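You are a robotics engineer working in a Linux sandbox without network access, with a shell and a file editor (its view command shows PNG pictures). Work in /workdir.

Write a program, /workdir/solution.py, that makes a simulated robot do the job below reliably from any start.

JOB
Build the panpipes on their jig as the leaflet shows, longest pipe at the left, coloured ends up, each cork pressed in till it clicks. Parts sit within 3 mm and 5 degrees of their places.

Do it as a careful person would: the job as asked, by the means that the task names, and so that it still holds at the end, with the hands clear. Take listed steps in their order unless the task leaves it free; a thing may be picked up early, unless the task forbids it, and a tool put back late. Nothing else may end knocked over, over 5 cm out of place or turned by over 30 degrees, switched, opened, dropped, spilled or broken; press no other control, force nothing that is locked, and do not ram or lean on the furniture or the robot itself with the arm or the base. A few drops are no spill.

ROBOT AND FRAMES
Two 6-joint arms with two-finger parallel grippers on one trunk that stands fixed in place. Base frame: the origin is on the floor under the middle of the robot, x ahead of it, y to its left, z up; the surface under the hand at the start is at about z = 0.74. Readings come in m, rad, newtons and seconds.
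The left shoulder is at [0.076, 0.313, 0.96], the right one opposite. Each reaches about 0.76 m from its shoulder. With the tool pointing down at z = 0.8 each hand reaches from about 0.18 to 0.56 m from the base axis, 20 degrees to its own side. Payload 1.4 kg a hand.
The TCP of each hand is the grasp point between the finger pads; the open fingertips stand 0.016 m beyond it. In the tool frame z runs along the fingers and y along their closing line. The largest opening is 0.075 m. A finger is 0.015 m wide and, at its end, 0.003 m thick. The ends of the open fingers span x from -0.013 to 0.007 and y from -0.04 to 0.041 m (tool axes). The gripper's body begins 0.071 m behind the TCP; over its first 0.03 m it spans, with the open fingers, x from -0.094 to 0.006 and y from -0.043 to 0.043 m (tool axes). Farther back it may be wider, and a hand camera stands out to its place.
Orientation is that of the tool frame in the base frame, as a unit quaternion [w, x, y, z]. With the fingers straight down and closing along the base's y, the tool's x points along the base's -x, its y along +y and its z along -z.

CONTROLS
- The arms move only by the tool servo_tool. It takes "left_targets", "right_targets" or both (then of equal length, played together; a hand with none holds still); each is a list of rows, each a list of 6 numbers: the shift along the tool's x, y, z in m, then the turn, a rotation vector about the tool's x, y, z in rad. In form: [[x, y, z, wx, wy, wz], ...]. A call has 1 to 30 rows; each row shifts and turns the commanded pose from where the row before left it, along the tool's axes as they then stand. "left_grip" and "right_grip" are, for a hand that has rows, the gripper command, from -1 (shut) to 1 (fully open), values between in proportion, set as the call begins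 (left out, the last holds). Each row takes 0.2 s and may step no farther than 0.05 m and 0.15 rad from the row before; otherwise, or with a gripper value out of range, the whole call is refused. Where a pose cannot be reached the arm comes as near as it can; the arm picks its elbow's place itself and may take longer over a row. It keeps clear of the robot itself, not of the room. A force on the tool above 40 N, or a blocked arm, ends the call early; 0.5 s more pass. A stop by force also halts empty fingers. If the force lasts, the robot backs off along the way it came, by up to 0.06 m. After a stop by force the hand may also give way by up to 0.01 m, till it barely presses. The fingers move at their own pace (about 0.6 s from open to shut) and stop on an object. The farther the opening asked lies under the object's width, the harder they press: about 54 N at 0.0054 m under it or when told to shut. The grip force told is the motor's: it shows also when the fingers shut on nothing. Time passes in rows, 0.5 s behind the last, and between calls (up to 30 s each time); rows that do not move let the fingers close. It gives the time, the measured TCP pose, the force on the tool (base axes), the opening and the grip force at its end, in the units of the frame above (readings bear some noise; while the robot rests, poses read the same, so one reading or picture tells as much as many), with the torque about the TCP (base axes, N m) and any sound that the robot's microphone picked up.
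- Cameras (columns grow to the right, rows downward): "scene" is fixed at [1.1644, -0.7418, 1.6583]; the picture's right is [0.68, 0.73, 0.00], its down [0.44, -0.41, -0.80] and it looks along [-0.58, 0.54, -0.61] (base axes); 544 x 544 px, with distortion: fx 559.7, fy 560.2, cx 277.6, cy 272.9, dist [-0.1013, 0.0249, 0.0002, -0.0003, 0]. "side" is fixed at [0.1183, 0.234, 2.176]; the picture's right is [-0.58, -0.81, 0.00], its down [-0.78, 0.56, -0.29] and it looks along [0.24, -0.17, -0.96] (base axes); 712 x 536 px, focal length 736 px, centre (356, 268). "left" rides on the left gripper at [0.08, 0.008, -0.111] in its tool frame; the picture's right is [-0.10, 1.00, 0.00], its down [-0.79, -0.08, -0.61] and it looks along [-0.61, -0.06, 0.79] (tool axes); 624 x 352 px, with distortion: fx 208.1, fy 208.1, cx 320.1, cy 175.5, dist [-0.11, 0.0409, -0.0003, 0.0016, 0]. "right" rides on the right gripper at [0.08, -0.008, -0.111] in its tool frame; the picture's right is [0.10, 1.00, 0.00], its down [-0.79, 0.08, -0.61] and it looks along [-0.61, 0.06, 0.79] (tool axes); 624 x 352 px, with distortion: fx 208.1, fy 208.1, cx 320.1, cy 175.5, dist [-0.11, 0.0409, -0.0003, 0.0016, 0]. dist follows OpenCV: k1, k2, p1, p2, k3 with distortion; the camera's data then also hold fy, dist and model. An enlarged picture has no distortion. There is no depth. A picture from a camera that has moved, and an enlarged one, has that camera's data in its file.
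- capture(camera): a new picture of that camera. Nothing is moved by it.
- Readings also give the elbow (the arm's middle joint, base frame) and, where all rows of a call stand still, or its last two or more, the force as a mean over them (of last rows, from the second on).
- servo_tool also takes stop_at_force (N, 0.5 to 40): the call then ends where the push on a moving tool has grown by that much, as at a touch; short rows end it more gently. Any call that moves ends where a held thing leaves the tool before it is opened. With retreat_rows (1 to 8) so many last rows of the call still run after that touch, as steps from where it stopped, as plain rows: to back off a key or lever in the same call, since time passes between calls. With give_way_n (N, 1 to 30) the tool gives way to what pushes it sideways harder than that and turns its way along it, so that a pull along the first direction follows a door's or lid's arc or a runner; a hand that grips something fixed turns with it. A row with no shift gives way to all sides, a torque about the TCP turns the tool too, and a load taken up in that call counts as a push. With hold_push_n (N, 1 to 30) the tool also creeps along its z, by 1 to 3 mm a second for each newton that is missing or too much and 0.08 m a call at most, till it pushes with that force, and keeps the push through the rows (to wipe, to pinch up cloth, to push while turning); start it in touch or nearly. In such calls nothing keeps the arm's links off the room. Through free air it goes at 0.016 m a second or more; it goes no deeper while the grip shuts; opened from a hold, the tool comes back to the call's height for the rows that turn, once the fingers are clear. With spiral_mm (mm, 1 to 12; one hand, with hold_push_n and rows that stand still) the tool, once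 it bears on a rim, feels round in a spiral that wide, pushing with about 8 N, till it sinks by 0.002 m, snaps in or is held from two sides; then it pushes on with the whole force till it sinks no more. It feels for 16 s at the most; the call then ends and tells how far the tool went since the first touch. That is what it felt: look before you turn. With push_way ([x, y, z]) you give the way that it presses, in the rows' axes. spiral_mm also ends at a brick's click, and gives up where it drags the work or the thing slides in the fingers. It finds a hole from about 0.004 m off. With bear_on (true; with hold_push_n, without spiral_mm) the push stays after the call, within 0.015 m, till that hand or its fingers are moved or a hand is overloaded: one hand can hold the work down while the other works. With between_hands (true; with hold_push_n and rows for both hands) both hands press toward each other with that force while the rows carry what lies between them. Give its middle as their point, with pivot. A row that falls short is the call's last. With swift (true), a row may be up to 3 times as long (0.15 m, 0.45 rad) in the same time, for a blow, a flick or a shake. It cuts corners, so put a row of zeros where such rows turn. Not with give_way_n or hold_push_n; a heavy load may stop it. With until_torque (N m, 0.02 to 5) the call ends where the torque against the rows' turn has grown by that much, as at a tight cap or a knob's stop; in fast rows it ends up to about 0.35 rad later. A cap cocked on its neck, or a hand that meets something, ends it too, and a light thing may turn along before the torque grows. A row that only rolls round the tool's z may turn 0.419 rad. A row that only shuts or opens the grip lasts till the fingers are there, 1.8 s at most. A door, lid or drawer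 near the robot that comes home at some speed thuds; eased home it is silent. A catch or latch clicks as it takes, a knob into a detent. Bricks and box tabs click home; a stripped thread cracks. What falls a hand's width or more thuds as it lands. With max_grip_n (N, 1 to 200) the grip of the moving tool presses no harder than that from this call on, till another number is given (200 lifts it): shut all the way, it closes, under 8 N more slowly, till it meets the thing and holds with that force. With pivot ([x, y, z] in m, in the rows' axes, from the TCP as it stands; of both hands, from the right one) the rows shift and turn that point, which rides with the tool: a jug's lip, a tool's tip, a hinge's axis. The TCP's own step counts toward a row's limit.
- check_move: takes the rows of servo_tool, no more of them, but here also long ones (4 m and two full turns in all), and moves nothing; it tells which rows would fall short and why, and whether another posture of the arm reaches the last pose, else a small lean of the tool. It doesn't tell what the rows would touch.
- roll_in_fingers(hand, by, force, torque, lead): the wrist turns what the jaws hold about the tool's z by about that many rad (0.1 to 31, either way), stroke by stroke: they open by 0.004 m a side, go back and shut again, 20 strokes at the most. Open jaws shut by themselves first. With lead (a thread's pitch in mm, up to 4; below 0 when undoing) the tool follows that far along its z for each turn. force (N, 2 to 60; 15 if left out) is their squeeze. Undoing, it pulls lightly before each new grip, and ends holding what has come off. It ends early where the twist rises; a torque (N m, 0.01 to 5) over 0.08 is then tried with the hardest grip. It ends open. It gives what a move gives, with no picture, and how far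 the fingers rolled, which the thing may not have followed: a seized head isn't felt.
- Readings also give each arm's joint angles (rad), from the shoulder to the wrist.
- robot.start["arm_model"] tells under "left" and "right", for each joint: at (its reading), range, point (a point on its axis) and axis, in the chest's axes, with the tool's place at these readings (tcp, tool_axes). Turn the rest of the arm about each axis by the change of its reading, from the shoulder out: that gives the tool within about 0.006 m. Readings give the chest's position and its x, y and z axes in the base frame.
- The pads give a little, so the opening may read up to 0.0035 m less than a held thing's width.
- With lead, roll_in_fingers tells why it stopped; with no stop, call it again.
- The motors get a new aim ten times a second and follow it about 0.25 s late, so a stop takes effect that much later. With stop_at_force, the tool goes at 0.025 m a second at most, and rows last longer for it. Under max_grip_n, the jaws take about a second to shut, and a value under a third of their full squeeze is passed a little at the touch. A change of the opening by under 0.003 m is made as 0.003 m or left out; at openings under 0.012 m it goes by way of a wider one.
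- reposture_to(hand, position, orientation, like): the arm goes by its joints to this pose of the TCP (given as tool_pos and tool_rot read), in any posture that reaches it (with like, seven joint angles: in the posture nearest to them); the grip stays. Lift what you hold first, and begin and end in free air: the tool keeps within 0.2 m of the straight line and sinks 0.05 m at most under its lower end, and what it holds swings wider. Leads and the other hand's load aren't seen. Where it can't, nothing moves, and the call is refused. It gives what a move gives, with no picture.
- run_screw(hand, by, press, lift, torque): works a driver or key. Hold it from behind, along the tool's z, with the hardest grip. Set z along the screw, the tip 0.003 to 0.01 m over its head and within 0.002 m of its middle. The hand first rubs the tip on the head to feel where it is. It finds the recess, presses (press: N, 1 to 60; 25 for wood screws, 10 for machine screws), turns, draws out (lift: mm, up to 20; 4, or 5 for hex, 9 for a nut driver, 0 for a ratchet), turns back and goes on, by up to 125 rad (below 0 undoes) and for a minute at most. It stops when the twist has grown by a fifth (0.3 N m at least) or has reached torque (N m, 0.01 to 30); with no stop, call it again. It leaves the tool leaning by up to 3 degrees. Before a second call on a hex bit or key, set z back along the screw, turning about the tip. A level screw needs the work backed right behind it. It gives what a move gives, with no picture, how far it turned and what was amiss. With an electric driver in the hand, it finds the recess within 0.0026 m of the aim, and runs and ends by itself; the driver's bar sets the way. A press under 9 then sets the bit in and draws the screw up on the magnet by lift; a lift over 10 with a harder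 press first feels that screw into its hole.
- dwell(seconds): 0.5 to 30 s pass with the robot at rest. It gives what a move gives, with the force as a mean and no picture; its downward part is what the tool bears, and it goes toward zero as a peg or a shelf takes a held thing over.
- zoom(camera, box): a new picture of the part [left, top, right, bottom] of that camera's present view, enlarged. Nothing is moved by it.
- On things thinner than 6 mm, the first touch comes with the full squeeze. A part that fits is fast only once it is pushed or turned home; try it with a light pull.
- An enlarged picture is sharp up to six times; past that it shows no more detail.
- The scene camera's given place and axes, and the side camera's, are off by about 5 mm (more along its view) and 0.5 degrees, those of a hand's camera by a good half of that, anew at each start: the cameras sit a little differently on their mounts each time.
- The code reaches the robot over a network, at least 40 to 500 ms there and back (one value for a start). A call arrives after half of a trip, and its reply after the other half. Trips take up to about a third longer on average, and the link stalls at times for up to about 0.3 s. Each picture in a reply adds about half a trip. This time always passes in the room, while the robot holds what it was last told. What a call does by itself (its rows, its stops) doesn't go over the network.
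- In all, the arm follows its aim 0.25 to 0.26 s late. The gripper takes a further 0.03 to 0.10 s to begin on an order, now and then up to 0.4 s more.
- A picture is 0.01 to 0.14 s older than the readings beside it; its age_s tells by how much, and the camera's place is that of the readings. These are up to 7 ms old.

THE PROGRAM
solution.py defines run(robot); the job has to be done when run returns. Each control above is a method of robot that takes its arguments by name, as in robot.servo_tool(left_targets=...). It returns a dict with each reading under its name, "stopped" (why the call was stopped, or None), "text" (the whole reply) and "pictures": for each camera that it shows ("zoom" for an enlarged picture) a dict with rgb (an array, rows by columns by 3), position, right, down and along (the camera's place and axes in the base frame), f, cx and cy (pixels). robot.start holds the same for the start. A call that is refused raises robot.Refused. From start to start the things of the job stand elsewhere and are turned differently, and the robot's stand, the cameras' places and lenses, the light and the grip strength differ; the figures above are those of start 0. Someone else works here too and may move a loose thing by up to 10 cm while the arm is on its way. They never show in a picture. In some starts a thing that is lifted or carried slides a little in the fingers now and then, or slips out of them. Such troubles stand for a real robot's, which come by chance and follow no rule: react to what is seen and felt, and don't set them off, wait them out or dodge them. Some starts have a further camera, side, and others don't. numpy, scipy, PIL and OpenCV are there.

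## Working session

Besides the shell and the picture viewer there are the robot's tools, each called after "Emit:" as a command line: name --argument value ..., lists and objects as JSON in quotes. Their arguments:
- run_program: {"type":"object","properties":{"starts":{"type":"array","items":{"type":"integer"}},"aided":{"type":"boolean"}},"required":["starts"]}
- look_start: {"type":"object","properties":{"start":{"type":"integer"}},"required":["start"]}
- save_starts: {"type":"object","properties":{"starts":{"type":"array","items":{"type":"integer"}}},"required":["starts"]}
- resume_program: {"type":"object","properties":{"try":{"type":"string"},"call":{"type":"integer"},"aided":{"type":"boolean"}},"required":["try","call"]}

Start 0 reads:
clock: 0.0
left_tool_pos: [0.2424, 0.4827, 1.0184]
left_tool_rot: [0.001, 0.0, 1.0, 0.004]
left_ft_force: [-1.2, 0.6, 0.0]
left_ft_torque: [0.02, -0.02, 0.0]
left_finger_gap: 0.075
left_finger_force: 0.0
left_joint angles: [-0.677, 0.075, 0.0, 1.595, 1.466, 1.576, -0.675]
left_elbow: [0.091, 0.325, 1.2231]
right_tool_pos: [0.2761, -0.4379, 0.9801]
right_tool_rot: [0.0, 0.001, 1.0, -0.003]
right_ft_force: [-0.5, -0.3, -0.5]
right_ft_torque: [-0.02, 0.01, 0.02]
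right_finger_gap: 0.075
right_finger_force: 0.0
right_joint angles: [-0.483, 0.082, 0.0, 1.74, 1.316, 1.578, -0.482]
right_elbow: [0.0971, -0.319, 1.2229]
chest position: [0.0, 0.0001, 0.96]
chest axes: [[1.0, -0.0004, 0.0], [0.0004, 1.0, 0.0], [0.0, 0.0, 1.0]]
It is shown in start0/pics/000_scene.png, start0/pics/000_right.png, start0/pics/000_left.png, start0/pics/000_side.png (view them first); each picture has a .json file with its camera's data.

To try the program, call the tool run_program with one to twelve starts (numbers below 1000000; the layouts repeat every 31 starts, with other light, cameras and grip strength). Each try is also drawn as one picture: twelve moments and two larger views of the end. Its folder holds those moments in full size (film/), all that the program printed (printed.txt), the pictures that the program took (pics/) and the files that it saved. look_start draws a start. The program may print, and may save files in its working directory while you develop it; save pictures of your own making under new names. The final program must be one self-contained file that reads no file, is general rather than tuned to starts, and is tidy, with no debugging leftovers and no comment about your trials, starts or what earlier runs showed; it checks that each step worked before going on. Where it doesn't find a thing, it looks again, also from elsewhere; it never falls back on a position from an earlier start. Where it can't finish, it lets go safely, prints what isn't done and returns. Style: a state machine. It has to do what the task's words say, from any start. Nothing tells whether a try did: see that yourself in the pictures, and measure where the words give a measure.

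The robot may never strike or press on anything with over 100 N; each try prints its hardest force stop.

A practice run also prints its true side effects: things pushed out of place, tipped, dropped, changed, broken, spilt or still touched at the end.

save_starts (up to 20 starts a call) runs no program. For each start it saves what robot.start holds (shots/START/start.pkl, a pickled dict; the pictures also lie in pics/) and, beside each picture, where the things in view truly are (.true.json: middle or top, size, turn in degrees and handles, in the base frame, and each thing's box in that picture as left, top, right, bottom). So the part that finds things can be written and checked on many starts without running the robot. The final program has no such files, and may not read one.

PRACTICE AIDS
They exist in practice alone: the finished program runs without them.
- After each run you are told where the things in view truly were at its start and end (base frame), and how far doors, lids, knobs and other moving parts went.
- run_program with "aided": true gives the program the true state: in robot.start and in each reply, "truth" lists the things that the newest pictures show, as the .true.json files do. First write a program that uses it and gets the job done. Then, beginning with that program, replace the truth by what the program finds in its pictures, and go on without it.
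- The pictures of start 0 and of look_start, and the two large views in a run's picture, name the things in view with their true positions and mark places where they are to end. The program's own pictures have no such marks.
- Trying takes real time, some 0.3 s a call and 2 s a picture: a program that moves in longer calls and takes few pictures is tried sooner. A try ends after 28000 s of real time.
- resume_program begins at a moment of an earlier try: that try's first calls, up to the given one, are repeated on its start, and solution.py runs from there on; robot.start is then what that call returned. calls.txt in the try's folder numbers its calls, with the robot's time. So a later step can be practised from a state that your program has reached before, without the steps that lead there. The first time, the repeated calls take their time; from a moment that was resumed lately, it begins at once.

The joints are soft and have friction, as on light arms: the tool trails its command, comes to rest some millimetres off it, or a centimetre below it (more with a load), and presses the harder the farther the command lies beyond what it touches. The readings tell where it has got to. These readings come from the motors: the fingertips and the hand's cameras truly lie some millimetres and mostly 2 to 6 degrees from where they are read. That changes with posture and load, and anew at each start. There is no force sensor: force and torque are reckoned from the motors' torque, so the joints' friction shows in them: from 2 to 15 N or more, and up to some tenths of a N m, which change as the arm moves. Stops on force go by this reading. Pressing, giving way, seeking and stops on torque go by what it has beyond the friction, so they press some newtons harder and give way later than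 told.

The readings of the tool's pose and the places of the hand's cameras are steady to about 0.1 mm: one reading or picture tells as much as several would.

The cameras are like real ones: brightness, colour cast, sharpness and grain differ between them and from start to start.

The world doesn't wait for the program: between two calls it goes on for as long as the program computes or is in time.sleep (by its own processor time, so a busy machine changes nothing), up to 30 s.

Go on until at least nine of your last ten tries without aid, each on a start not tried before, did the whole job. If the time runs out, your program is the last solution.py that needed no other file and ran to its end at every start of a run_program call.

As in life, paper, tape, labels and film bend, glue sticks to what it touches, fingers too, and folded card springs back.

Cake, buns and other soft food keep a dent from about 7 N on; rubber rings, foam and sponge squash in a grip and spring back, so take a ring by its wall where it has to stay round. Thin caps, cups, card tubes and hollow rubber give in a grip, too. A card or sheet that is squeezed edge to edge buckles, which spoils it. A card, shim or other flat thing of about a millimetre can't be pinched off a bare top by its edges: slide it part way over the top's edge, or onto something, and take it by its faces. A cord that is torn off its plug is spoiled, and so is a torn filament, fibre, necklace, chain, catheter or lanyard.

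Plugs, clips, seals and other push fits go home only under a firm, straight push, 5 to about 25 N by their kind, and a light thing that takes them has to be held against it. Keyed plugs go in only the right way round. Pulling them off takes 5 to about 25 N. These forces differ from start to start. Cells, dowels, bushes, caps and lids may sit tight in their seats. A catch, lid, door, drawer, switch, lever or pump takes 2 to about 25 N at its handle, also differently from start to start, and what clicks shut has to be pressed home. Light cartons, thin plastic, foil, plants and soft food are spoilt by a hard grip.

```bash
cd /workdir; ls -laR . | head -50; cat start0/pics/*.json; nproc; free -g; python3 -c "import cv2, numpy, scipy; print(cv2.__version__, numpy.__version__, scipy.__version__)"
```

```text
.:
total 16
drwxr-xr-x  4 agent agent 4096 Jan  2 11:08 .
drwxr-xr-x 22 root  root  4096 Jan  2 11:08 ..
drwxr-xr-x  2 agent agent 4096 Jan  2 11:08 pics
drwxr-xr-x  3 agent agent 4096 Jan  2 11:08 start0

./pics:
total 8
drwxr-xr-x 2 agent agent 4096 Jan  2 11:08 .
drwxr-xr-x 4 agent agent 4096 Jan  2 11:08 ..

./start0:
total 12
drwxr-xr-x 3 agent agent 4096 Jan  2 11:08 .
drwxr-xr-x 4 agent agent 4096 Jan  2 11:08 ..
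drwxr-xr-x 2 agent agent 4096 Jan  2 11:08 pics

./start0/pics:
total 1844
drwxr-xr-x 2 agent agent   4096 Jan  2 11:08 .
drwxr-xr-x 3 agent agent   4096 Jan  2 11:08 ..
-rw-r--r-- 1 agent agent    275 Jan  1  1970 000_left.json
-rw-r--r-- 1 agent agent 352480 Jan  1  1970 000_left.png
-rw-r--r-- 1 agent agent    277 Jan  1  1970 000_right.json
-rw-r--r-- 1 agent agent 341741 Jan  1  1970 000_right.png
-rw-r--r-- 1 agent agent    275 Jan  1  1970 000_scene.json
-rw-r--r-- 1 agent agent 498868 Jan  1  1970 000_scene.png
-rw-r--r-- 1 agent agent    196 Jan  1  1970 000_side.json
-rw-r--r-- 1 agent agent 660203 Jan  1  1970 000_side.png
{"position": [0.1623, 0.4896, 1.1305], "right": [0.0969, 0.9953, 0.0062], "down": [0.7857, -0.0803, 0.6134], "along": [0.611, -0.0545, -0.7897], "f": 208.1, "cx": 320.1, "cy": 175.5, "fy": 208.1, "dist": [-0.11, 0.0409, -0.0003, 0.0016, 0], "model": "radial", "age_s": 0.049}{"position": [0.1964, -0.4445, 1.0915], "right": [-0.0948, 0.9954, -0.0086], "down": [0.7867, 0.0803, 0.6122], "along": [0.6101, 0.0512, -0.7907], "f": 208.1, "cx": 320.1, "cy": 175.5, "fy": 208.1, "dist": [-0.11, 0.0409, -0.0003, 0.0016, 0], "model": "radial", "age_s": 0.035}{"position": [1.1644, -0.7418, 1.6583], "right": [0.6809, 0.7324, 0.0], "down": [0.4443, -0.413, -0.795], "along": [-0.5822, 0.5413, -0.6066], "f": 559.7, "cx": 277.6, "cy": 272.9, "fy": 560.2, "dist": [-0.1013, 0.0249, 0.0002, -0.0003, 0], "model": "radial", "age_s": 0.082}{"position": [0.1183, 0.234, 2.176], "right": [-0.581, -0.8139, 0.0], "down": [-0.7779, 0.5553, -0.2942], "along": [0.2395, -0.1709, -0.9557], "f": 736.3, "cx": 356.0, "cy": 268.0, "age_s": 0.062}2
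               total        used        free      shared  buff/cache   available
Mem:               3           0           3           0           0           3
Swap:              0           0           0
4.12.0 2.3.5 1.16.1
```

View /workdir/start0/pics/000_scene.png

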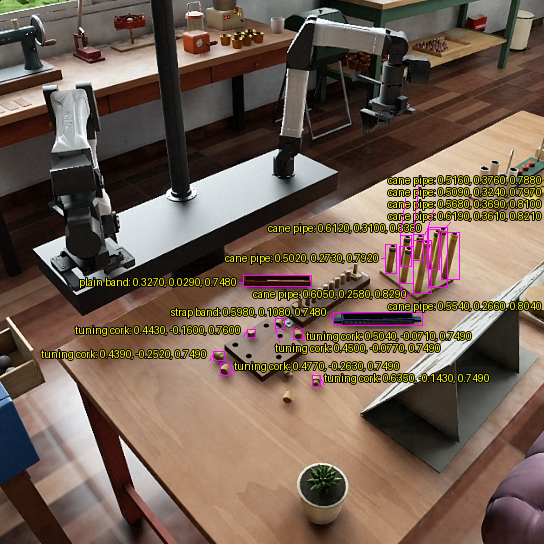

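View /workdir/start0/pics/000_side.png

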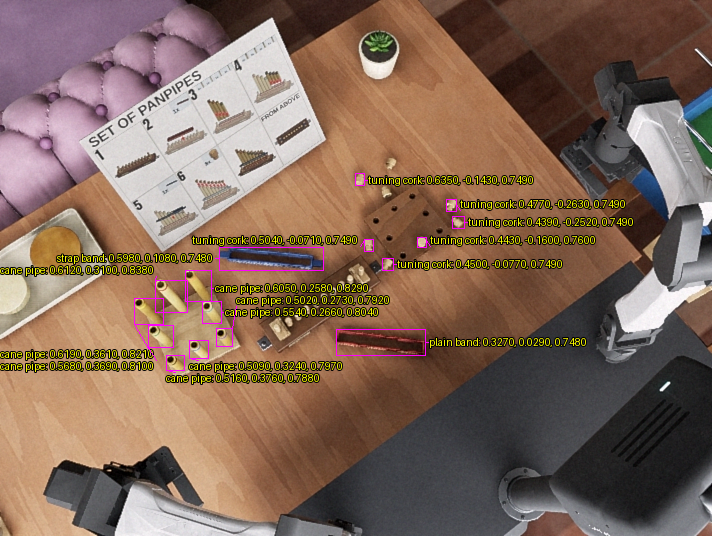

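View /workdir/start0/pics/000_left.png

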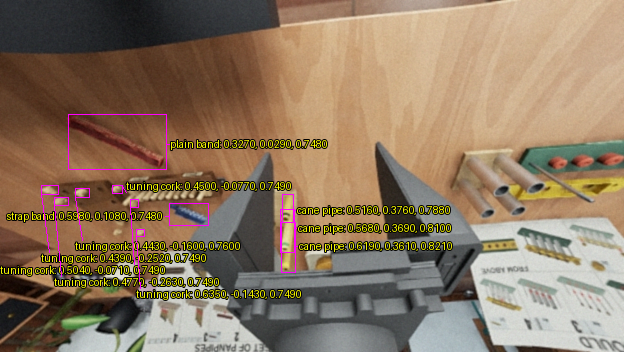

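View /workdir/start0/pics/000_right.png

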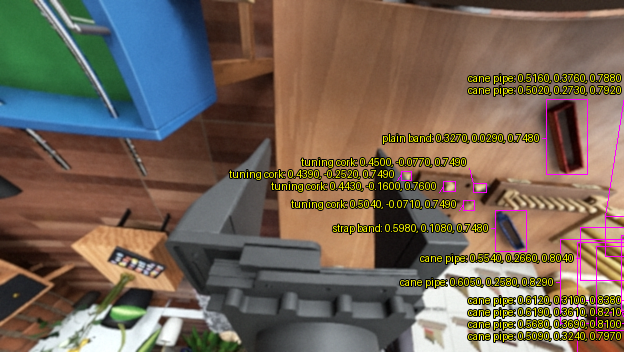

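Emit:
save_starts --starts '[0,1,2,3,4,5,6,7,8,9,10,11,12,13,14,15]'

```text
shots/0: start.pkl, pics/000_scene.true.json, pics/000_right.true.json, pics/000_left.true.json, pics/000_side.true.json
shots/1: start.pkl, pics/000_scene.true.json, pics/000_right.true.json, pics/000_left.true.json, pics/000_side.true.json
shots/2: start.pkl, pics/000_scene.true.json, pics/000_right.true.json, pics/000_left.true.json, pics/000_side.true.json
shots/3: start.pkl, pics/000_scene.true.json, pics/000_right.true.json, pics/000_left.true.json, pics/000_side.true.json
shots/4: start.pkl, pics/000_scene.true.json, pics/000_right.true.json, pics/000_left.true.json, pics/000_side.true.json
shots/5: start.pkl, pics/000_scene.true.json, pics/000_right.true.json, pics/000_left.true.json, pics/000_side.true.json
shots/6: start.pkl, pics/000_scene.true.json, pics/000_right.true.json, pics/000_left.true.json, pics/000_side.true.json
shots/7: start.pkl, pics/000_scene.true.json, pics/000_right.true.json, pics/000_left.true.json, pics/000_side.true.json
shots/8: start.pkl, pics/000_scene.true.json, pics/000_right.true.json, pics/000_left.true.json, pics/000_side.true.json
shots/9: start.pkl, pics/000_scene.true.json, pics/000_right.true.json, pics/000_left.true.json, pics/000_side.true.json
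shots/10: start.pkl, pics/000_scene.true.json, pics/000_right.true.json, pics/000_left.true.json, pics/000_side.true.json
shots/11: start.pkl, pics/000_scene.true.json, pics/000_right.true.json, pics/000_left.true.json, pics/000_side.true.json
shots/12: start.pkl, pics/000_scene.true.json, pics/000_right.true.json, pics/000_left.true.json, pics/000_side.true.json
shots/13: start.pkl, pics/000_scene.true.json, pics/000_right.true.json, pics/000_left.true.json, pics/000_side.true.json
shots/14: start.pkl, pics/000_scene.true.json, pics/000_right.true.json, pics/000_left.true.json, pics/000_side.true.json
shots/15: start.pkl, pics/000_scene.true.json, pics/000_right.true.json, pics/000_left.true.json, pics/000_side.true.json
```

```bash
cd /workdir; ls -R shots/0; cat shots/0/pics/000_side.true.json; echo; cat shots/0/pics/000_scene.true.json; python3 -c "
import pickle
s=pickle.load(open('shots/0/start.pkl','rb'))
for k,v in s.items():
    if k=='pictures':
        for c,p in v.items(): print(c,{a:(b if a!='rgb' else b.shape) for a,b in p.items()})
    else: print(k,repr(v))
"
```

```text
shots/0:
pics
start.pkl

shots/0/pics:
000_left.json
000_left.png
000_left.true.json
000_right.json
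000_right.png
000_right.true.json
000_scene.json
000_scene.png
000_scene.true.json
000_side.json
000_side.png
000_side.true.json
{"time_s": 0.0, "things": [{"name": "plain band", "centre": [0.327, 0.029, 0.748], "size": [0.174, 0.027, 0.016], "yaw": 47.0, "tilt": 0, "foot_top_z": [0.74, 0.756], "box": [336, 329, 425, 355]}, {"name": "strap band", "centre": [0.598, 0.108, 0.748], "size": [0.214, 0.027, 0.016], "yaw": -131.0, "tilt": 0, "foot_top_z": [0.74, 0.756], "box": [219, 247, 323, 270]}, {"name": "cane pipe", "centre": [0.612, 0.31, 0.838], "size": [0.018, 0.018, 0.172], "yaw": -98.0, "tilt": 0, "foot_top_z": [0.752, 0.924], "box": [155, 280, 187, 312]}, {"name": "cane pipe", "centre": [0.605, 0.258, 0.829], "size": [0.018, 0.018, 0.154], "yaw": -98.0, "tilt": 0, "foot_top_z": [0.752, 0.906], "box": [185, 270, 211, 301]}, {"name": "cane pipe", "centre": [0.619, 0.361, 0.821], "size": [0.018, 0.018, 0.138], "yaw": -98.0, "tilt": 0, "foot_top_z": [0.752, 0.89], "box": [134, 298, 163, 324]}, {"name": "cane pipe", "centre": [0.568, 0.369, 0.81], "size": [0.018, 0.018, 0.117], "yaw": -98.0, "tilt": 0, "foot_top_z": [0.752, 0.869], "box": [148, 325, 173, 347]}, {"name": "cane pipe", "centre": [0.554, 0.266, 0.804], "size": [0.018, 0.018, 0.105], "yaw": -98.0, "tilt": 0, "foot_top_z": [0.752, 0.857], "box": [202, 301, 221, 323]}, {"name": "cane pipe", "centre": [0.509, 0.324, 0.797], "size": [0.018, 0.018, 0.09], "yaw": -98.0, "tilt": 0, "foot_top_z": [0.752, 0.842], "box": [189, 340, 208, 358]}, {"name": "cane pipe", "centre": [0.502, 0.273, 0.792], "size": [0.018, 0.018, 0.081], "yaw": -98.0, "tilt": 0, "foot_top_z": [0.752, 0.833], "box": [216, 328, 232, 346]}, {"name": "cane pipe", "centre": [0.516, 0.376, 0.788], "size": [0.018, 0.018, 0.073], "yaw": -98.0, "tilt": 0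, "foot_top_z": [0.752, 0.825], "box": [166, 355, 184, 370]}, {"name": "tuning cork", "centre": [0.45, -0.077, 0.749], "size": [0.018, 0.018, 0.022], "yaw": 116.0, "tilt": 90, "foot_top_z": [0.74, 0.758], "box": [382, 258, 393, 270]}, {"name": "tuning cork", "centre": [0.443, -0.16, 0.76], "size": [0.018, 0.018, 0.022], "yaw": -90.0, "tilt": 0, "foot_top_z": [0.749, 0.771], "box": [417, 237, 426, 247]}, {"name": "tuning cork", "centre": [0.439, -0.252, 0.749], "size": [0.018, 0.018, 0.022], "yaw": 9.0, "tilt": 90, "foot_top_z": [0.74, 0.758], "box": [452, 216, 464, 228]}, {"name": "tuning cork", "centre": [0.504, -0.071, 0.749], "size": [0.018, 0.018, 0.022], "yaw": 151.0, "tilt": 90, "foot_top_z": [0.74, 0.758], "box": [364, 239, 373, 251]}, {"name": "tuning cork", "centre": [0.477, -0.263, 0.749], "size": [0.018, 0.018, 0.022], "yaw": 122.0, "tilt": 90, "foot_top_z": [0.74, 0.758], "box": [446, 199, 456, 211]}, {"name": "tuning cork", "centre": [0.635, -0.143, 0.749], "size": [0.018, 0.018, 0.022], "yaw": -48.0, "tilt": 90, "foot_top_z": [0.74, 0.758], "box": [355, 173, 364, 185]}]}
{"time_s": 0.0, "things": [{"name": "plain band", "centre": [0.327, 0.029, 0.748], "size": [0.174, 0.027, 0.016], "yaw": 47.0, "tilt": 0, "foot_top_z": [0.74, 0.756], "box": [243, 275, 311, 286]}, {"name": "strap band", "centre": [0.598, 0.108, 0.748], "size": [0.214, 0.027, 0.016], "yaw": -131.0, "tilt": 0, "foot_top_z": [0.74, 0.756], "box": [333, 312, 422, 325]}, {"name": "cane pipe", "centre": [0.612, 0.31, 0.838], "size": [0.018, 0.018, 0.172], "yaw": -98.0, "tilt": 0, "foot_top_z": [0.752, 0.924], "box": [428, 227, 447, 287]}, {"name": "cane pipe", "centre": [0.605, 0.258, 0.829], "size": [0.018, 0.018, 0.154], "yaw": -98.0, "tilt": 0, "foot_top_z": [0.752, 0.906], "box": [413, 240, 431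, 293]}, {"name": "cane pipe", "centre": [0.619, 0.361, 0.821], "size": [0.018, 0.018, 0.138], "yaw": -98.0, "tilt": 0, "foot_top_z": [0.752, 0.89], "box": [441, 232, 459, 279]}, {"name": "cane pipe", "centre": [0.568, 0.369, 0.81], "size": [0.018, 0.018, 0.117], "yaw": -98.0, "tilt": 0, "foot_top_z": [0.752, 0.869], "box": [427, 229, 439, 269]}, {"name": "cane pipe", "centre": [0.554, 0.266, 0.804], "size": [0.018, 0.018, 0.105], "yaw": -98.0, "tilt": 0, "foot_top_z": [0.752, 0.857], "box": [399, 246, 413, 283]}, {"name": "cane pipe", "centre": [0.509, 0.324, 0.797], "size": [0.018, 0.018, 0.09], "yaw": -98.0, "tilt": 0, "foot_top_z": [0.752, 0.842], "box": [400, 235, 411, 266]}, {"name": "cane pipe", "centre": [0.502, 0.273, 0.792], "size": [0.018, 0.018, 0.081], "yaw": -98.0, "tilt": 0, "foot_top_z": [0.752, 0.833], "box": [385, 244, 396, 273]}, {"name": "cane pipe", "centre": [0.516, 0.376, 0.788], "size": [0.018, 0.018, 0.073], "yaw": -98.0, "tilt": 0, "foot_top_z": [0.752, 0.825], "box": [413, 234, 423, 260]}, {"name": "tuning cork", "centre": [0.45, -0.077, 0.749], "size": [0.018, 0.018, 0.022], "yaw": 116.0, "tilt": 90, "foot_top_z": [0.74, 0.758], "box": [275, 318, 284, 328]}, {"name": "tuning cork", "centre": [0.443, -0.16, 0.76], "size": [0.018, 0.018, 0.022], "yaw": -90.0, "tilt": 0, "foot_top_z": [0.749, 0.771], "box": [247, 329, 255, 337]}, {"name": "tuning cork", "centre": [0.439, -0.252, 0.749], "size": [0.018, 0.018, 0.022], "yaw": 9.0, "tilt": 90, "foot_top_z": [0.74, 0.758], "box": [213, 351, 224, 360]}, {"name": "tuning cork", "centre": [0.504, -0.071, 0.749], "size": [0.018, 0.018, 0.022], "yaw": 151.0, "tilt": 90, "foot_top_z": [0.74, 0.758], "box": [293, 329, 302, 339]}, {"name": "tuning cork", "centre": [0.477, -0.263, 0.749], "size": [0.018, 0.018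, 0.022], "yaw": 122.0, "tilt": 90, "foot_top_z": [0.74, 0.758], "box": [220, 363, 230, 375]}, {"name": "tuning cork", "centre": [0.635, -0.143, 0.749], "size": [0.018, 0.018, 0.022], "yaw": -48.0, "tilt": 90, "foot_top_z": [0.74, 0.758], "box": [312, 375, 320, 386]}]}stopped None
text 'clock: 0.0\nleft_tool_pos: [0.2424, 0.4827, 1.0184]\nleft_tool_rot: [0.001, 0.0, 1.0, 0.004]\nleft_ft_force: [-1.2, 0.6, 0.0]\nleft_ft_torque: [0.02, -0.02, 0.0]\nleft_finger_gap: 0.075\nleft_finger_force: 0.0\nleft_joint angles: [-0.677, 0.075, 0.0, 1.595, 1.466, 1.576, -0.675]\nleft_elbow: [0.091, 0.325, 1.2231]\nright_tool_pos: [0.2761, -0.4379, 0.9801]\nright_tool_rot: [0.0, 0.001, 1.0, -0.003]\nright_ft_force: [-0.5, -0.3, -0.5]\nright_ft_torque: [-0.02, 0.01, 0.02]\nright_finger_gap: 0.075\nright_finger_force: 0.0\nright_joint angles: [-0.483, 0.082, 0.0, 1.74, 1.316, 1.578, -0.482]\nright_elbow: [0.0971, -0.319, 1.2229]\nchest position: [0.0, 0.0001, 0.96]\nchest axes: [[1.0, -0.0004, 0.0], [0.0004, 1.0, 0.0], [0.0, 0.0, 1.0]]'
clock 0.0
left_tool_pos [0.2424, 0.4827, 1.0184]
left_tool_rot [0.001, 0.0, 1.0, 0.004]
left_ft_force [-1.2, 0.6, 0.0]
left_ft_torque [0.02, -0.02, 0.0]
left_finger_gap 0.075
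left_finger_force 0.0
left_joint angles [-0.677, 0.075, 0.0, 1.595, 1.466, 1.576, -0.675]
left_elbow [0.091, 0.325, 1.2231]
right_tool_pos [0.2761, -0.4379, 0.9801]
right_tool_rot [0.0, 0.001, 1.0, -0.003]
right_ft_force [-0.5, -0.3, -0.5]
right_ft_torque [-0.02, 0.01, 0.02]
right_finger_gap 0.075
right_finger_force 0.0
right_joint angles [-0.483, 0.082, 0.0, 1.74, 1.316, 1.578, -0.482]
right_elbow [0.0971, -0.319, 1.2229]
chest position [0.0, 0.0001, 0.96]
chest axes [[1.0, -0.0004, 0.0], [0.0004, 1.0, 0.0], [0.0, 0.0, 1.0]]
scene {'position': array([ 1.1644, -0.7418,  1.6583]), 'right': array([0.6809, 0.7324, 0.    ]), 'down': array([ 0.4443, -0.413 , -0.795 ]), 'along': array([-0.5822,  0.5413, -0.6066]), 'f': 559.7, 'cx': 277.6, 'cy': 272.9, 'fy': 560.2, 'dist': array([-0.1013,  0.0249,  0.0002, -0.0003,  0.    ]), 'model': 'radial', 'age_s': 0.082, 'rgb': (544, 544, 3)}
right {'position': array([ 0.1964, -0.4445,  1.0915]), 'right': array([-0.0948,  0.9954, -0.0086]), 'down': array([0.7867, 0.0803, 0.6122]), 'along': array([ 0.6101,  0.0512, -0.7907]), 'f': 208.1, 'cx': 320.1, 'cy': 175.5, 'fy': 208.1, 'dist': array([-0.11  ,  0.0409, -0.0003,  0.0016,  0.    ]), 'model': 'radial', 'age_s': 0.035, 'rgb': (352, 624, 3)}
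left {'position': array([0.1623, 0.4896, 1.1305]), 'right': array([0.0969, 0.9953, 0.0062]), 'down': array([ 0.7857, -0.0803,  0.6134]), 'along': array([ 0.611 , -0.0545, -0.7897]), 'f': 208.1, 'cx': 320.1, 'cy': 175.5, 'fy': 208.1, 'dist': array([-0.11  ,  0.0409, -0.0003,  0.0016,  0.    ]), 'model': 'radial', 'age_s': 0.049, 'rgb': (352, 624, 3)}
side {'position': array([0.1183, 0.234 , 2.176 ]), 'right': array([-0.581 , -0.8139,  0.    ]), 'down': array([-0.7779,  0.5553, -0.2942]), 'along': array([ 0.2395, -0.1709, -0.9557]), 'f': 736.3, 'cx': 356.0, 'cy': 268.0, 'age_s': 0.062, 'rgb': (536, 712, 3)}
arm_model {'left': {'at': [-0.67736, 0.07453, 0.0, 1.59488, 1.4659, 1.57516, -0.67614], 'range': [[-2.58309, 3.01942], [-1.53589, 2.05949], [0.0, 0.0], [0.03491, 3.05433], [-1.53589, 1.53589], [0.03491, 3.10669], [-2.05949, 2.05949]], 'point': [[0.06, 0.3, -0.0409], [0.0756, 0.3125, 0.0], [0.0756, 0.3125, 0.0], [0.0909, 0.3248, 0.2633], [0.2855, 0.4813, 0.2989], [0.3166, 0.5064, 0.2251], [0.2859, 0.4819, 0.1896]], 'axis': [[0.0, 0.0, -1.0], [-0.6268, 0.7792, 0.0], [0.0, 0.0, 0.0], [-0.6268, 0.7792, 0.0], [-0.6268, 0.7792, 0.0], [0.7792, 0.6268, 0.0062], [-0.0021, -0.0073, 1.0]], 'slides': [False, False, False, False, False, False, False], 'tcp': [0.2422, 0.4828, 0.0585], 'tool_axes': [[-1.0, -0.0013, -0.0021], [-0.0013, 1.0, 0.0073], [0.0021, 0.0073, -1.0]]}, 'right': {'at': [-0.48328, 0.08168, 0.0, 1.74062, 1.31563, 1.57708, -0.48154], 'range': [[-2.58309, 3.01942], [-1.53589, 2.05949], [0.0, 0.0], [0.03491, 3.05433], [-1.53589, 1.53589], [0.03491, 3.10669], [-2.05949, 2.05949]], 'point': [[0.06, -0.3, -0.0409], [0.0777, -0.3093, 0.0], [0.0777, -0.3093, 0.0], [0.0968, -0.3193, 0.2631], [0.3201, -0.4365, 0.2603], [0.3553, -0.455, 0.1864], [0.3204, -0.4369, 0.151]], 'axis':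 [[0.0, 0.0, 1.0], [0.4646, 0.8855, 0.0], [0.0, 0.0, 0.0], [0.4646, 0.8855, 0.0], [0.4646, 0.8855, 0.0], [-0.8855, 0.4646, -0.0037], [0.0004, -0.0073, -1.0]], 'slides': [False, False, False, False, False, False, False], 'tcp': [0.2764, -0.4378, 0.02], 'tool_axes': [[-1.0, 0.0016, -0.0004], [0.0016, 1.0, -0.0073], [0.0004, -0.0073, -1.0]]}}
```

Emit:
save_starts --starts '[16,17,18,19,20,21,22,23,24,25,26,27,28,29,30]'

```text
shots/16: start.pkl, pics/000_scene.true.json, pics/000_right.true.json, pics/000_left.true.json, pics/000_side.true.json
shots/17: start.pkl, pics/000_scene.true.json, pics/000_right.true.json, pics/000_left.true.json, pics/000_side.true.json
shots/18: start.pkl, pics/000_scene.true.json, pics/000_right.true.json, pics/000_left.true.json, pics/000_side.true.json
shots/19: start.pkl, pics/000_scene.true.json, pics/000_right.true.json, pics/000_left.true.json, pics/000_side.true.json
shots/20: start.pkl, pics/000_scene.true.json, pics/000_right.true.json, pics/000_left.true.json, pics/000_side.true.json
shots/21: start.pkl, pics/000_scene.true.json, pics/000_right.true.json, pics/000_left.true.json, pics/000_side.true.json
shots/22: start.pkl, pics/000_scene.true.json, pics/000_right.true.json, pics/000_left.true.json, pics/000_side.true.json
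shots/23: start.pkl, pics/000_scene.true.json, pics/000_right.true.json, pics/000_left.true.json, pics/000_side.true.json
shots/24: start.pkl, pics/000_scene.true.json, pics/000_right.true.json, pics/000_left.true.json, pics/000_side.true.json
shots/25: start.pkl, pics/000_scene.true.json, pics/000_right.true.json, pics/000_left.true.json, pics/000_side.true.json
shots/26: start.pkl, pics/000_scene.true.json, pics/000_right.true.json, pics/000_left.true.json, pics/000_side.true.json
shots/27: start.pkl, pics/000_scene.true.json, pics/000_right.true.json, pics/000_left.true.json, pics/000_side.true.json
shots/28: start.pkl, pics/000_scene.true.json, pics/000_right.true.json, pics/000_left.true.json, pics/000_side.true.json
shots/29: start.pkl, pics/000_scene.true.json, pics/000_right.true.json, pics/000_left.true.json, pics/000_side.true.json
shots/30: start.pkl, pics/000_scene.true.json, pics/000_right.true.json, pics/000_left.true.json, pics/000_side.true.json
```

```bash
cd /workdir; mkdir -p v; python3 -c "
import pickle,cv2,numpy as np
s=pickle.load(open('shots/0/start.pkl','rb'))
im=s['pictures']['side']['rgb'][:,:,::-1]
cv2.imwrite('v/a.png',cv2.resize(im[0:400,60:500],None,fx=3,fy=3,interpolation=cv2.INTER_CUBIC))
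"
python3 -c "
import json,glob
for i in range(31):
    d={}
    for f in glob.glob(f'/workdir/shots/{i}/pics/*.true.json'):
        for t in json.load(open(f))['things']:
            d[(t['name'],tuple(t['centre']))]=t
    print('START',i, [f.split('_')[-1][:-10] for f in glob.glob(f'/workdir/shots/{i}/pics/*.true.json')])
    for k,t in sorted(d.items()):
        print('   ',t['name'],t['centre'],t['size'],t['yaw'],t['tilt'],t['foot_top_z'], {a:b for a,b in t.items() if a not in ('name','centre','size','yaw','tilt','foot_top_z','box')})
" > v/truth.txt; head -120 v/truth.txt
```

```text
START 0 ['side', 'scene', 'right', 'left']
    cane pipe [0.502, 0.273, 0.792] [0.018, 0.018, 0.081] -98.0 0 [0.752, 0.833] {}
    cane pipe [0.509, 0.324, 0.797] [0.018, 0.018, 0.09] -98.0 0 [0.752, 0.842] {}
    cane pipe [0.516, 0.376, 0.788] [0.018, 0.018, 0.073] -98.0 0 [0.752, 0.825] {}
    cane pipe [0.554, 0.266, 0.804] [0.018, 0.018, 0.105] -98.0 0 [0.752, 0.857] {}
    cane pipe [0.568, 0.369, 0.81] [0.018, 0.018, 0.117] -98.0 0 [0.752, 0.869] {}
    cane pipe [0.605, 0.258, 0.829] [0.018, 0.018, 0.154] -98.0 0 [0.752, 0.906] {}
    cane pipe [0.612, 0.31, 0.838] [0.018, 0.018, 0.172] -98.0 0 [0.752, 0.924] {}
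    cane pipe [0.619, 0.361, 0.821] [0.018, 0.018, 0.138] -98.0 0 [0.752, 0.89] {}
    plain band [0.327, 0.029, 0.748] [0.174, 0.027, 0.016] 47.0 0 [0.74, 0.756] {}
    strap band [0.598, 0.108, 0.748] [0.214, 0.027, 0.016] -131.0 0 [0.74, 0.756] {}
    tuning cork [0.439, -0.252, 0.749] [0.018, 0.018, 0.022] 9.0 90 [0.74, 0.758] {}
    tuning cork [0.443, -0.16, 0.76] [0.018, 0.018, 0.022] -90.0 0 [0.749, 0.771] {}
    tuning cork [0.45, -0.077, 0.749] [0.018, 0.018, 0.022] 116.0 90 [0.74, 0.758] {}
    tuning cork [0.477, -0.263, 0.749] [0.018, 0.018, 0.022] 122.0 90 [0.74, 0.758] {}
    tuning cork [0.504, -0.071, 0.749] [0.018, 0.018, 0.022] 151.0 90 [0.74, 0.758] {}
    tuning cork [0.635, -0.143, 0.749] [0.018, 0.018, 0.022] -48.0 90 [0.74, 0.758] {}
START 1 ['side', 'scene', 'right', 'left']
    cane pipe [0.438, 0.296, 0.788] [0.018, 0.018, 0.073] -87.0 0 [0.752, 0.825] {}
    cane pipe [0.44, 0.244, 0.797] [0.018, 0.018, 0.09] -87.0 0 [0.752, 0.842] {}
    cane pipe [0.443, 0.192, 0.792] [0.018, 0.018, 0.081] -87.0 0 [0.752, 0.833] {}
    cane pipe [0.49, 0.299, 0.81] [0.018, 0.018, 0.117] -87.0 0 [0.752, 0.869] {}
    cane pipe [0.495, 0.195, 0.804] [0.018, 0.018, 0.105] -87.0 0 [0.752, 0.857] {}
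    cane pipe [0.542, 0.302, 0.821] [0.018, 0.018, 0.138] -87.0 0 [0.752, 0.89] {}
    cane pipe [0.544, 0.25, 0.838] [0.018, 0.018, 0.172] -87.0 0 [0.752, 0.924] {}
    cane pipe [0.547, 0.198, 0.829] [0.018, 0.018, 0.154] -87.0 0 [0.752, 0.906] {}
    plain band [0.288, -0.011, 0.748] [0.174, 0.027, 0.016] 68.0 0 [0.74, 0.756] {}
    strap band [0.596, 0.03, 0.748] [0.214, 0.027, 0.016] 92.0 0 [0.74, 0.756] {}
    tuning cork [0.394, -0.245, 0.749] [0.018, 0.018, 0.022] -131.0 90 [0.74, 0.758] {}
    tuning cork [0.395, -0.163, 0.749] [0.018, 0.018, 0.022] 5.0 90 [0.739, 0.759] {}
    tuning cork [0.417, -0.336, 0.749] [0.018, 0.018, 0.022] -88.0 90 [0.738, 0.759] {}
    tuning cork [0.48, -0.343, 0.749] [0.018, 0.018, 0.022] 33.0 90 [0.74, 0.758] {}
    tuning cork [0.501, -0.168, 0.749] [0.018, 0.018, 0.022] 37.0 90 [0.74, 0.758] {}
    tuning cork [0.608, -0.181, 0.749] [0.018, 0.018, 0.022] -128.0 90 [0.74, 0.758] {}
START 2 ['side', 'scene', 'right', 'left']
    cane pipe [0.493, 0.223, 0.792] [0.018, 0.018, 0.081] -90.0 0 [0.752, 0.833] {}
    cane pipe [0.493, 0.275, 0.797] [0.018, 0.018, 0.09] -90.0 0 [0.752, 0.842] {}
    cane pipe [0.493, 0.327, 0.788] [0.018, 0.018, 0.073] -90.0 0 [0.752, 0.825] {}
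    cane pipe [0.545, 0.223, 0.804] [0.018, 0.018, 0.105] -90.0 0 [0.752, 0.857] {}
    cane pipe [0.545, 0.327, 0.81] [0.018, 0.018, 0.117] -90.0 0 [0.752, 0.869] {}
    cane pipe [0.597, 0.223, 0.829] [0.018, 0.018, 0.154] -90.0 0 [0.752, 0.906] {}
    cane pipe [0.597, 0.275, 0.838] [0.018, 0.018, 0.172] -90.0 0 [0.752, 0.924] {}
    cane pipe [0.597, 0.327, 0.821] [0.018, 0.018, 0.138] -90.0 0 [0.752, 0.89] {}
    plain band [0.321, 0.148, 0.748] [0.174, 0.027, 0.016] -54.0 0 [0.74, 0.756] {}
    strap band [0.665, 0.126, 0.748] [0.214, 0.027, 0.016] 101.0 0 [0.74, 0.756] {}
    tuning cork [0.396, -0.185, 0.749] [0.018, 0.018, 0.022] -17.0 90 [0.74, 0.758] {}
    tuning cork [0.462, -0.159, 0.749] [0.018, 0.018, 0.022] 91.0 90 [0.74, 0.758] {}
    tuning cork [0.469, -0.293, 0.749] [0.018, 0.018, 0.022] 102.0 90 [0.74, 0.758] {}
    tuning cork [0.542, -0.251, 0.76] [0.018, 0.018, 0.022] -95.0 0 [0.749, 0.771] {}
    tuning cork [0.55, -0.158, 0.76] [0.018, 0.018, 0.022] -95.0 0 [0.749, 0.771] {}
    tuning cork [0.636, -0.143, 0.749] [0.018, 0.018, 0.022] -18.0 90 [0.739, 0.759] {}
START 3 ['side', 'scene', 'right', 'left']
    cane pipe [0.466, 0.297, 0.792] [0.018, 0.018, 0.081] -114.0 0 [0.752, 0.833] {}
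    cane pipe [0.488, 0.344, 0.797] [0.018, 0.018, 0.09] -114.0 0 [0.752, 0.842] {}
    cane pipe [0.509, 0.392, 0.788] [0.018, 0.018, 0.073] -114.0 0 [0.752, 0.825] {}
    cane pipe [0.514, 0.276, 0.804] [0.018, 0.018, 0.105] -114.0 0 [0.752, 0.857] {}
    cane pipe [0.557, 0.37, 0.81] [0.018, 0.018, 0.117] -114.0 0 [0.752, 0.869] {}
    cane pipe [0.561, 0.254, 0.829] [0.018, 0.018, 0.154] -114.0 0 [0.752, 0.906] {}
    cane pipe [0.582, 0.301, 0.838] [0.018, 0.018, 0.172] -114.0 0 [0.752, 0.924] {}
    cane pipe [0.604, 0.349, 0.821] [0.018, 0.018, 0.138] -114.0 0 [0.752, 0.89] {}
    plain band [0.349, 0.237, 0.748] [0.174, 0.027, 0.016] -89.0 0 [0.74, 0.756] {}
    strap band [0.588, 0.104, 0.748] [0.214, 0.027, 0.016] 51.0 0 [0.74, 0.756] {}
    tuning cork [0.423, -0.06, 0.749] [0.018, 0.018, 0.022] 176.0 90 [0.74, 0.758] {}
    tuning cork [0.453, -0.168, 0.76] [0.018, 0.018, 0.022] -87.0 0 [0.749, 0.771] {}
    tuning cork [0.456, -0.215, 0.76] [0.018, 0.018, 0.022] -87.0 0 [0.749, 0.771] {}
    tuning cork [0.492, -0.265, 0.749] [0.018, 0.018, 0.022] -44.0 90 [0.74, 0.758] {}
    tuning cork [0.5, -0.066, 0.749] [0.018, 0.018, 0.022] -44.0 90 [0.74, 0.758] {}
    tuning cork [0.572, -0.095, 0.749] [0.018, 0.018, 0.022] 24.0 90 [0.74, 0.758] {}
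START 4 ['side', 'scene', 'right', 'left']
    cane pipe [0.447, 0.318, 0.788] [0.018, 0.018, 0.073] -83.0 0 [0.752, 0.825] {}
    cane pipe [0.453, 0.267, 0.797] [0.018, 0.018, 0.09] -83.0 0 [0.752, 0.842] {}
    cane pipe [0.459, 0.215, 0.792] [0.018, 0.018, 0.081] -83.0 0 [0.752, 0.833] {}
    cane pipe [0.498, 0.325, 0.81] [0.018, 0.018, 0.117] -83.0 0 [0.752, 0.869] {}
    cane pipe [0.511, 0.221, 0.804] [0.018, 0.018, 0.105] -83.0 0 [0.752, 0.857] {}
    cane pipe [0.55, 0.331, 0.821] [0.018, 0.018, 0.138] -83.0 0 [0.752, 0.89] {}
    cane pipe [0.556, 0.279, 0.838] [0.018, 0.018, 0.172] -83.0 0 [0.752, 0.924] {}
    cane pipe [0.562, 0.227, 0.829] [0.018, 0.018, 0.154] -83.0 0 [0.752, 0.906] {}
    plain band [0.572, 0.041, 0.748] [0.174, 0.027, 0.016] 132.0 0 [0.74, 0.756] {}
    strap band [0.348, 0.001, 0.748] [0.214, 0.027, 0.016] 73.0 0 [0.74, 0.756] {}
    tuning cork [0.364, -0.263, 0.749] [0.018, 0.018, 0.022] 85.0 90 [0.74, 0.758] {}
    tuning cork [0.388, -0.309, 0.749] [0.018, 0.018, 0.022] -67.0 90 [0.74, 0.758] {}
    tuning cork [0.451, -0.177, 0.749] [0.018, 0.018, 0.022] 147.0 90 [0.74, 0.758] {}
    tuning cork [0.49, -0.213, 0.76] [0.018, 0.018, 0.022] -90.0 0 [0.749, 0.771] {}
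    tuning cork [0.512, -0.356, 0.749] [0.018, 0.018, 0.022] -91.0 90 [0.74, 0.758] {}
    tuning cork [0.542, -0.174, 0.749] [0.018, 0.018, 0.022] 3.0 90 [0.74, 0.758] {}
START 5 ['side', 'scene', 'right', 'left']
    cane pipe [0.342, 0.27, 0.788] [0.018, 0.018, 0.073] -56.0 0 [0.752, 0.825] {}
    cane pipe [0.371, 0.227, 0.797] [0.018, 0.018, 0.09] -56.0 0 [0.752, 0.842] {}
    cane pipe [0.385, 0.299, 0.81] [0.018, 0.018, 0.117] -56.0 0 [0.752, 0.869] {}
    cane pipe [0.401, 0.184, 0.792] [0.018, 0.018, 0.081] -56.0 0 [0.752, 0.833] {}
    cane pipe [0.428, 0.329, 0.821] [0.018, 0.018, 0.138] -56.0 0 [0.752, 0.89] {}
    cane pipe [0.443, 0.213, 0.804] [0.018, 0.018, 0.105] -56.0 0 [0.752, 0.857] {}
    cane pipe [0.457, 0.286, 0.838] [0.018, 0.018, 0.172] -56.0 0 [0.752, 0.924] {}
    cane pipe [0.486, 0.243, 0.829] [0.018, 0.018, 0.154] -56.0 0 [0.752, 0.906] {}
    plain band [0.603, 0.327, 0.748] [0.174, 0.027, 0.016] 51.0 0 [0.74, 0.756] {}
    strap band [0.674, -0.026, 0.748] [0.214, 0.027, 0.016] -82.0 0 [0.74, 0.756] {}
    tuning cork [0.391, -0.196, 0.749] [0.018, 0.018, 0.022] -43.0 90 [0.74, 0.758] {}
    tuning cork [0.429, -0.268, 0.76] [0.018, 0.018, 0.022] -78.0 0 [0.749, 0.771] {}
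    tuning cork [0.439, -0.314, 0.76] [0.018, 0.018, 0.022] -78.0 0 [0.749, 0.771] {}
    tuning cork [0.475, -0.111, 0.749] [0.018, 0.018, 0.022] -91.0 90 [0.738, 0.76] {}
    tuning cork [0.484, -0.304, 0.76] [0.018, 0.018, 0.022] -78.0 0 [0.749, 0.771] {}
    tuning cork [0.53, -0.093, 0.749] [0.018, 0.018, 0.022] -62.0 90 [0.74, 0.758] {}
START 6 ['side', 'scene', 'right', 'left']
    cane pipe [0.437, 0.432, 0.788] [0.018, 0.018, 0.073] -86.0 0 [0.752, 0.825] {}
    cane pipe [0.44, 0.38, 0.797] [0.018, 0.018, 0.09] -86.0 0 [0.752, 0.842] {}
    cane pipe [0.444, 0.328, 0.792] [0.018, 0.018, 0.081] -86.0 0 [0.752, 0.833] {}
    cane pipe [0.489, 0.436, 0.81] [0.018, 0.018, 0.117] -86.0 0 [0.752, 0.869] {}
    cane pipe [0.496, 0.332, 0.804] [0.018, 0.018, 0.105] -86.0 0 [0.752, 0.857] {}
    cane pipe [0.541, 0.439, 0.821] [0.018, 0.018, 0.138] -86.0 0 [0.752, 0.89] {}
    cane pipe [0.544, 0.387, 0.838] [0.018, 0.018, 0.172] -86.0 0 [0.752, 0.924] {}
    cane pipe [0.548, 0.335, 0.829] [0.018, 0.018, 0.154] -86.0 0 [0.752, 0.906] {}
    plain band [0.307, 0.287, 0.748] [0.174, 0.027, 0.016] 56.0 0 [0.74, 0.756] {}
    strap band [0.568, 0.13, 0.748] [0.214, 0.027, 0.016] 88.0 0 [0.74, 0.756] {}
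    tuning cork [0.409, -0.057, 0.749] [0.018, 0.018, 0.022] 107.0 90 [0.74, 0.758] {}
    tuning cork [0.415, -0.126, 0.749] [0.018, 0.018, 0.022] -133.0 90 [0.74, 0.758] {}
    tuning cork [0.442, -0.237, 0.749] [0.018, 0.018, 0.022] 57.0 90 [0.74, 0.758] {}
    tuning cork [0.494, -0.056, 0.76] [0.018, 0.018, 0.022] -87.0 0 [0.749, 0.771] {}
    tuning cork [0.516, -0.19, 0.749] [0.018, 0.018, 0.022] -90.0 90 [0.74, 0.758] {}
    tuning cork [0.598, -0.083, 0.749] [0.018, 0.018, 0.022] 15.0 90 [0.74, 0.758] {}
START 7 ['side', 'scene', 'right', 'left']
```

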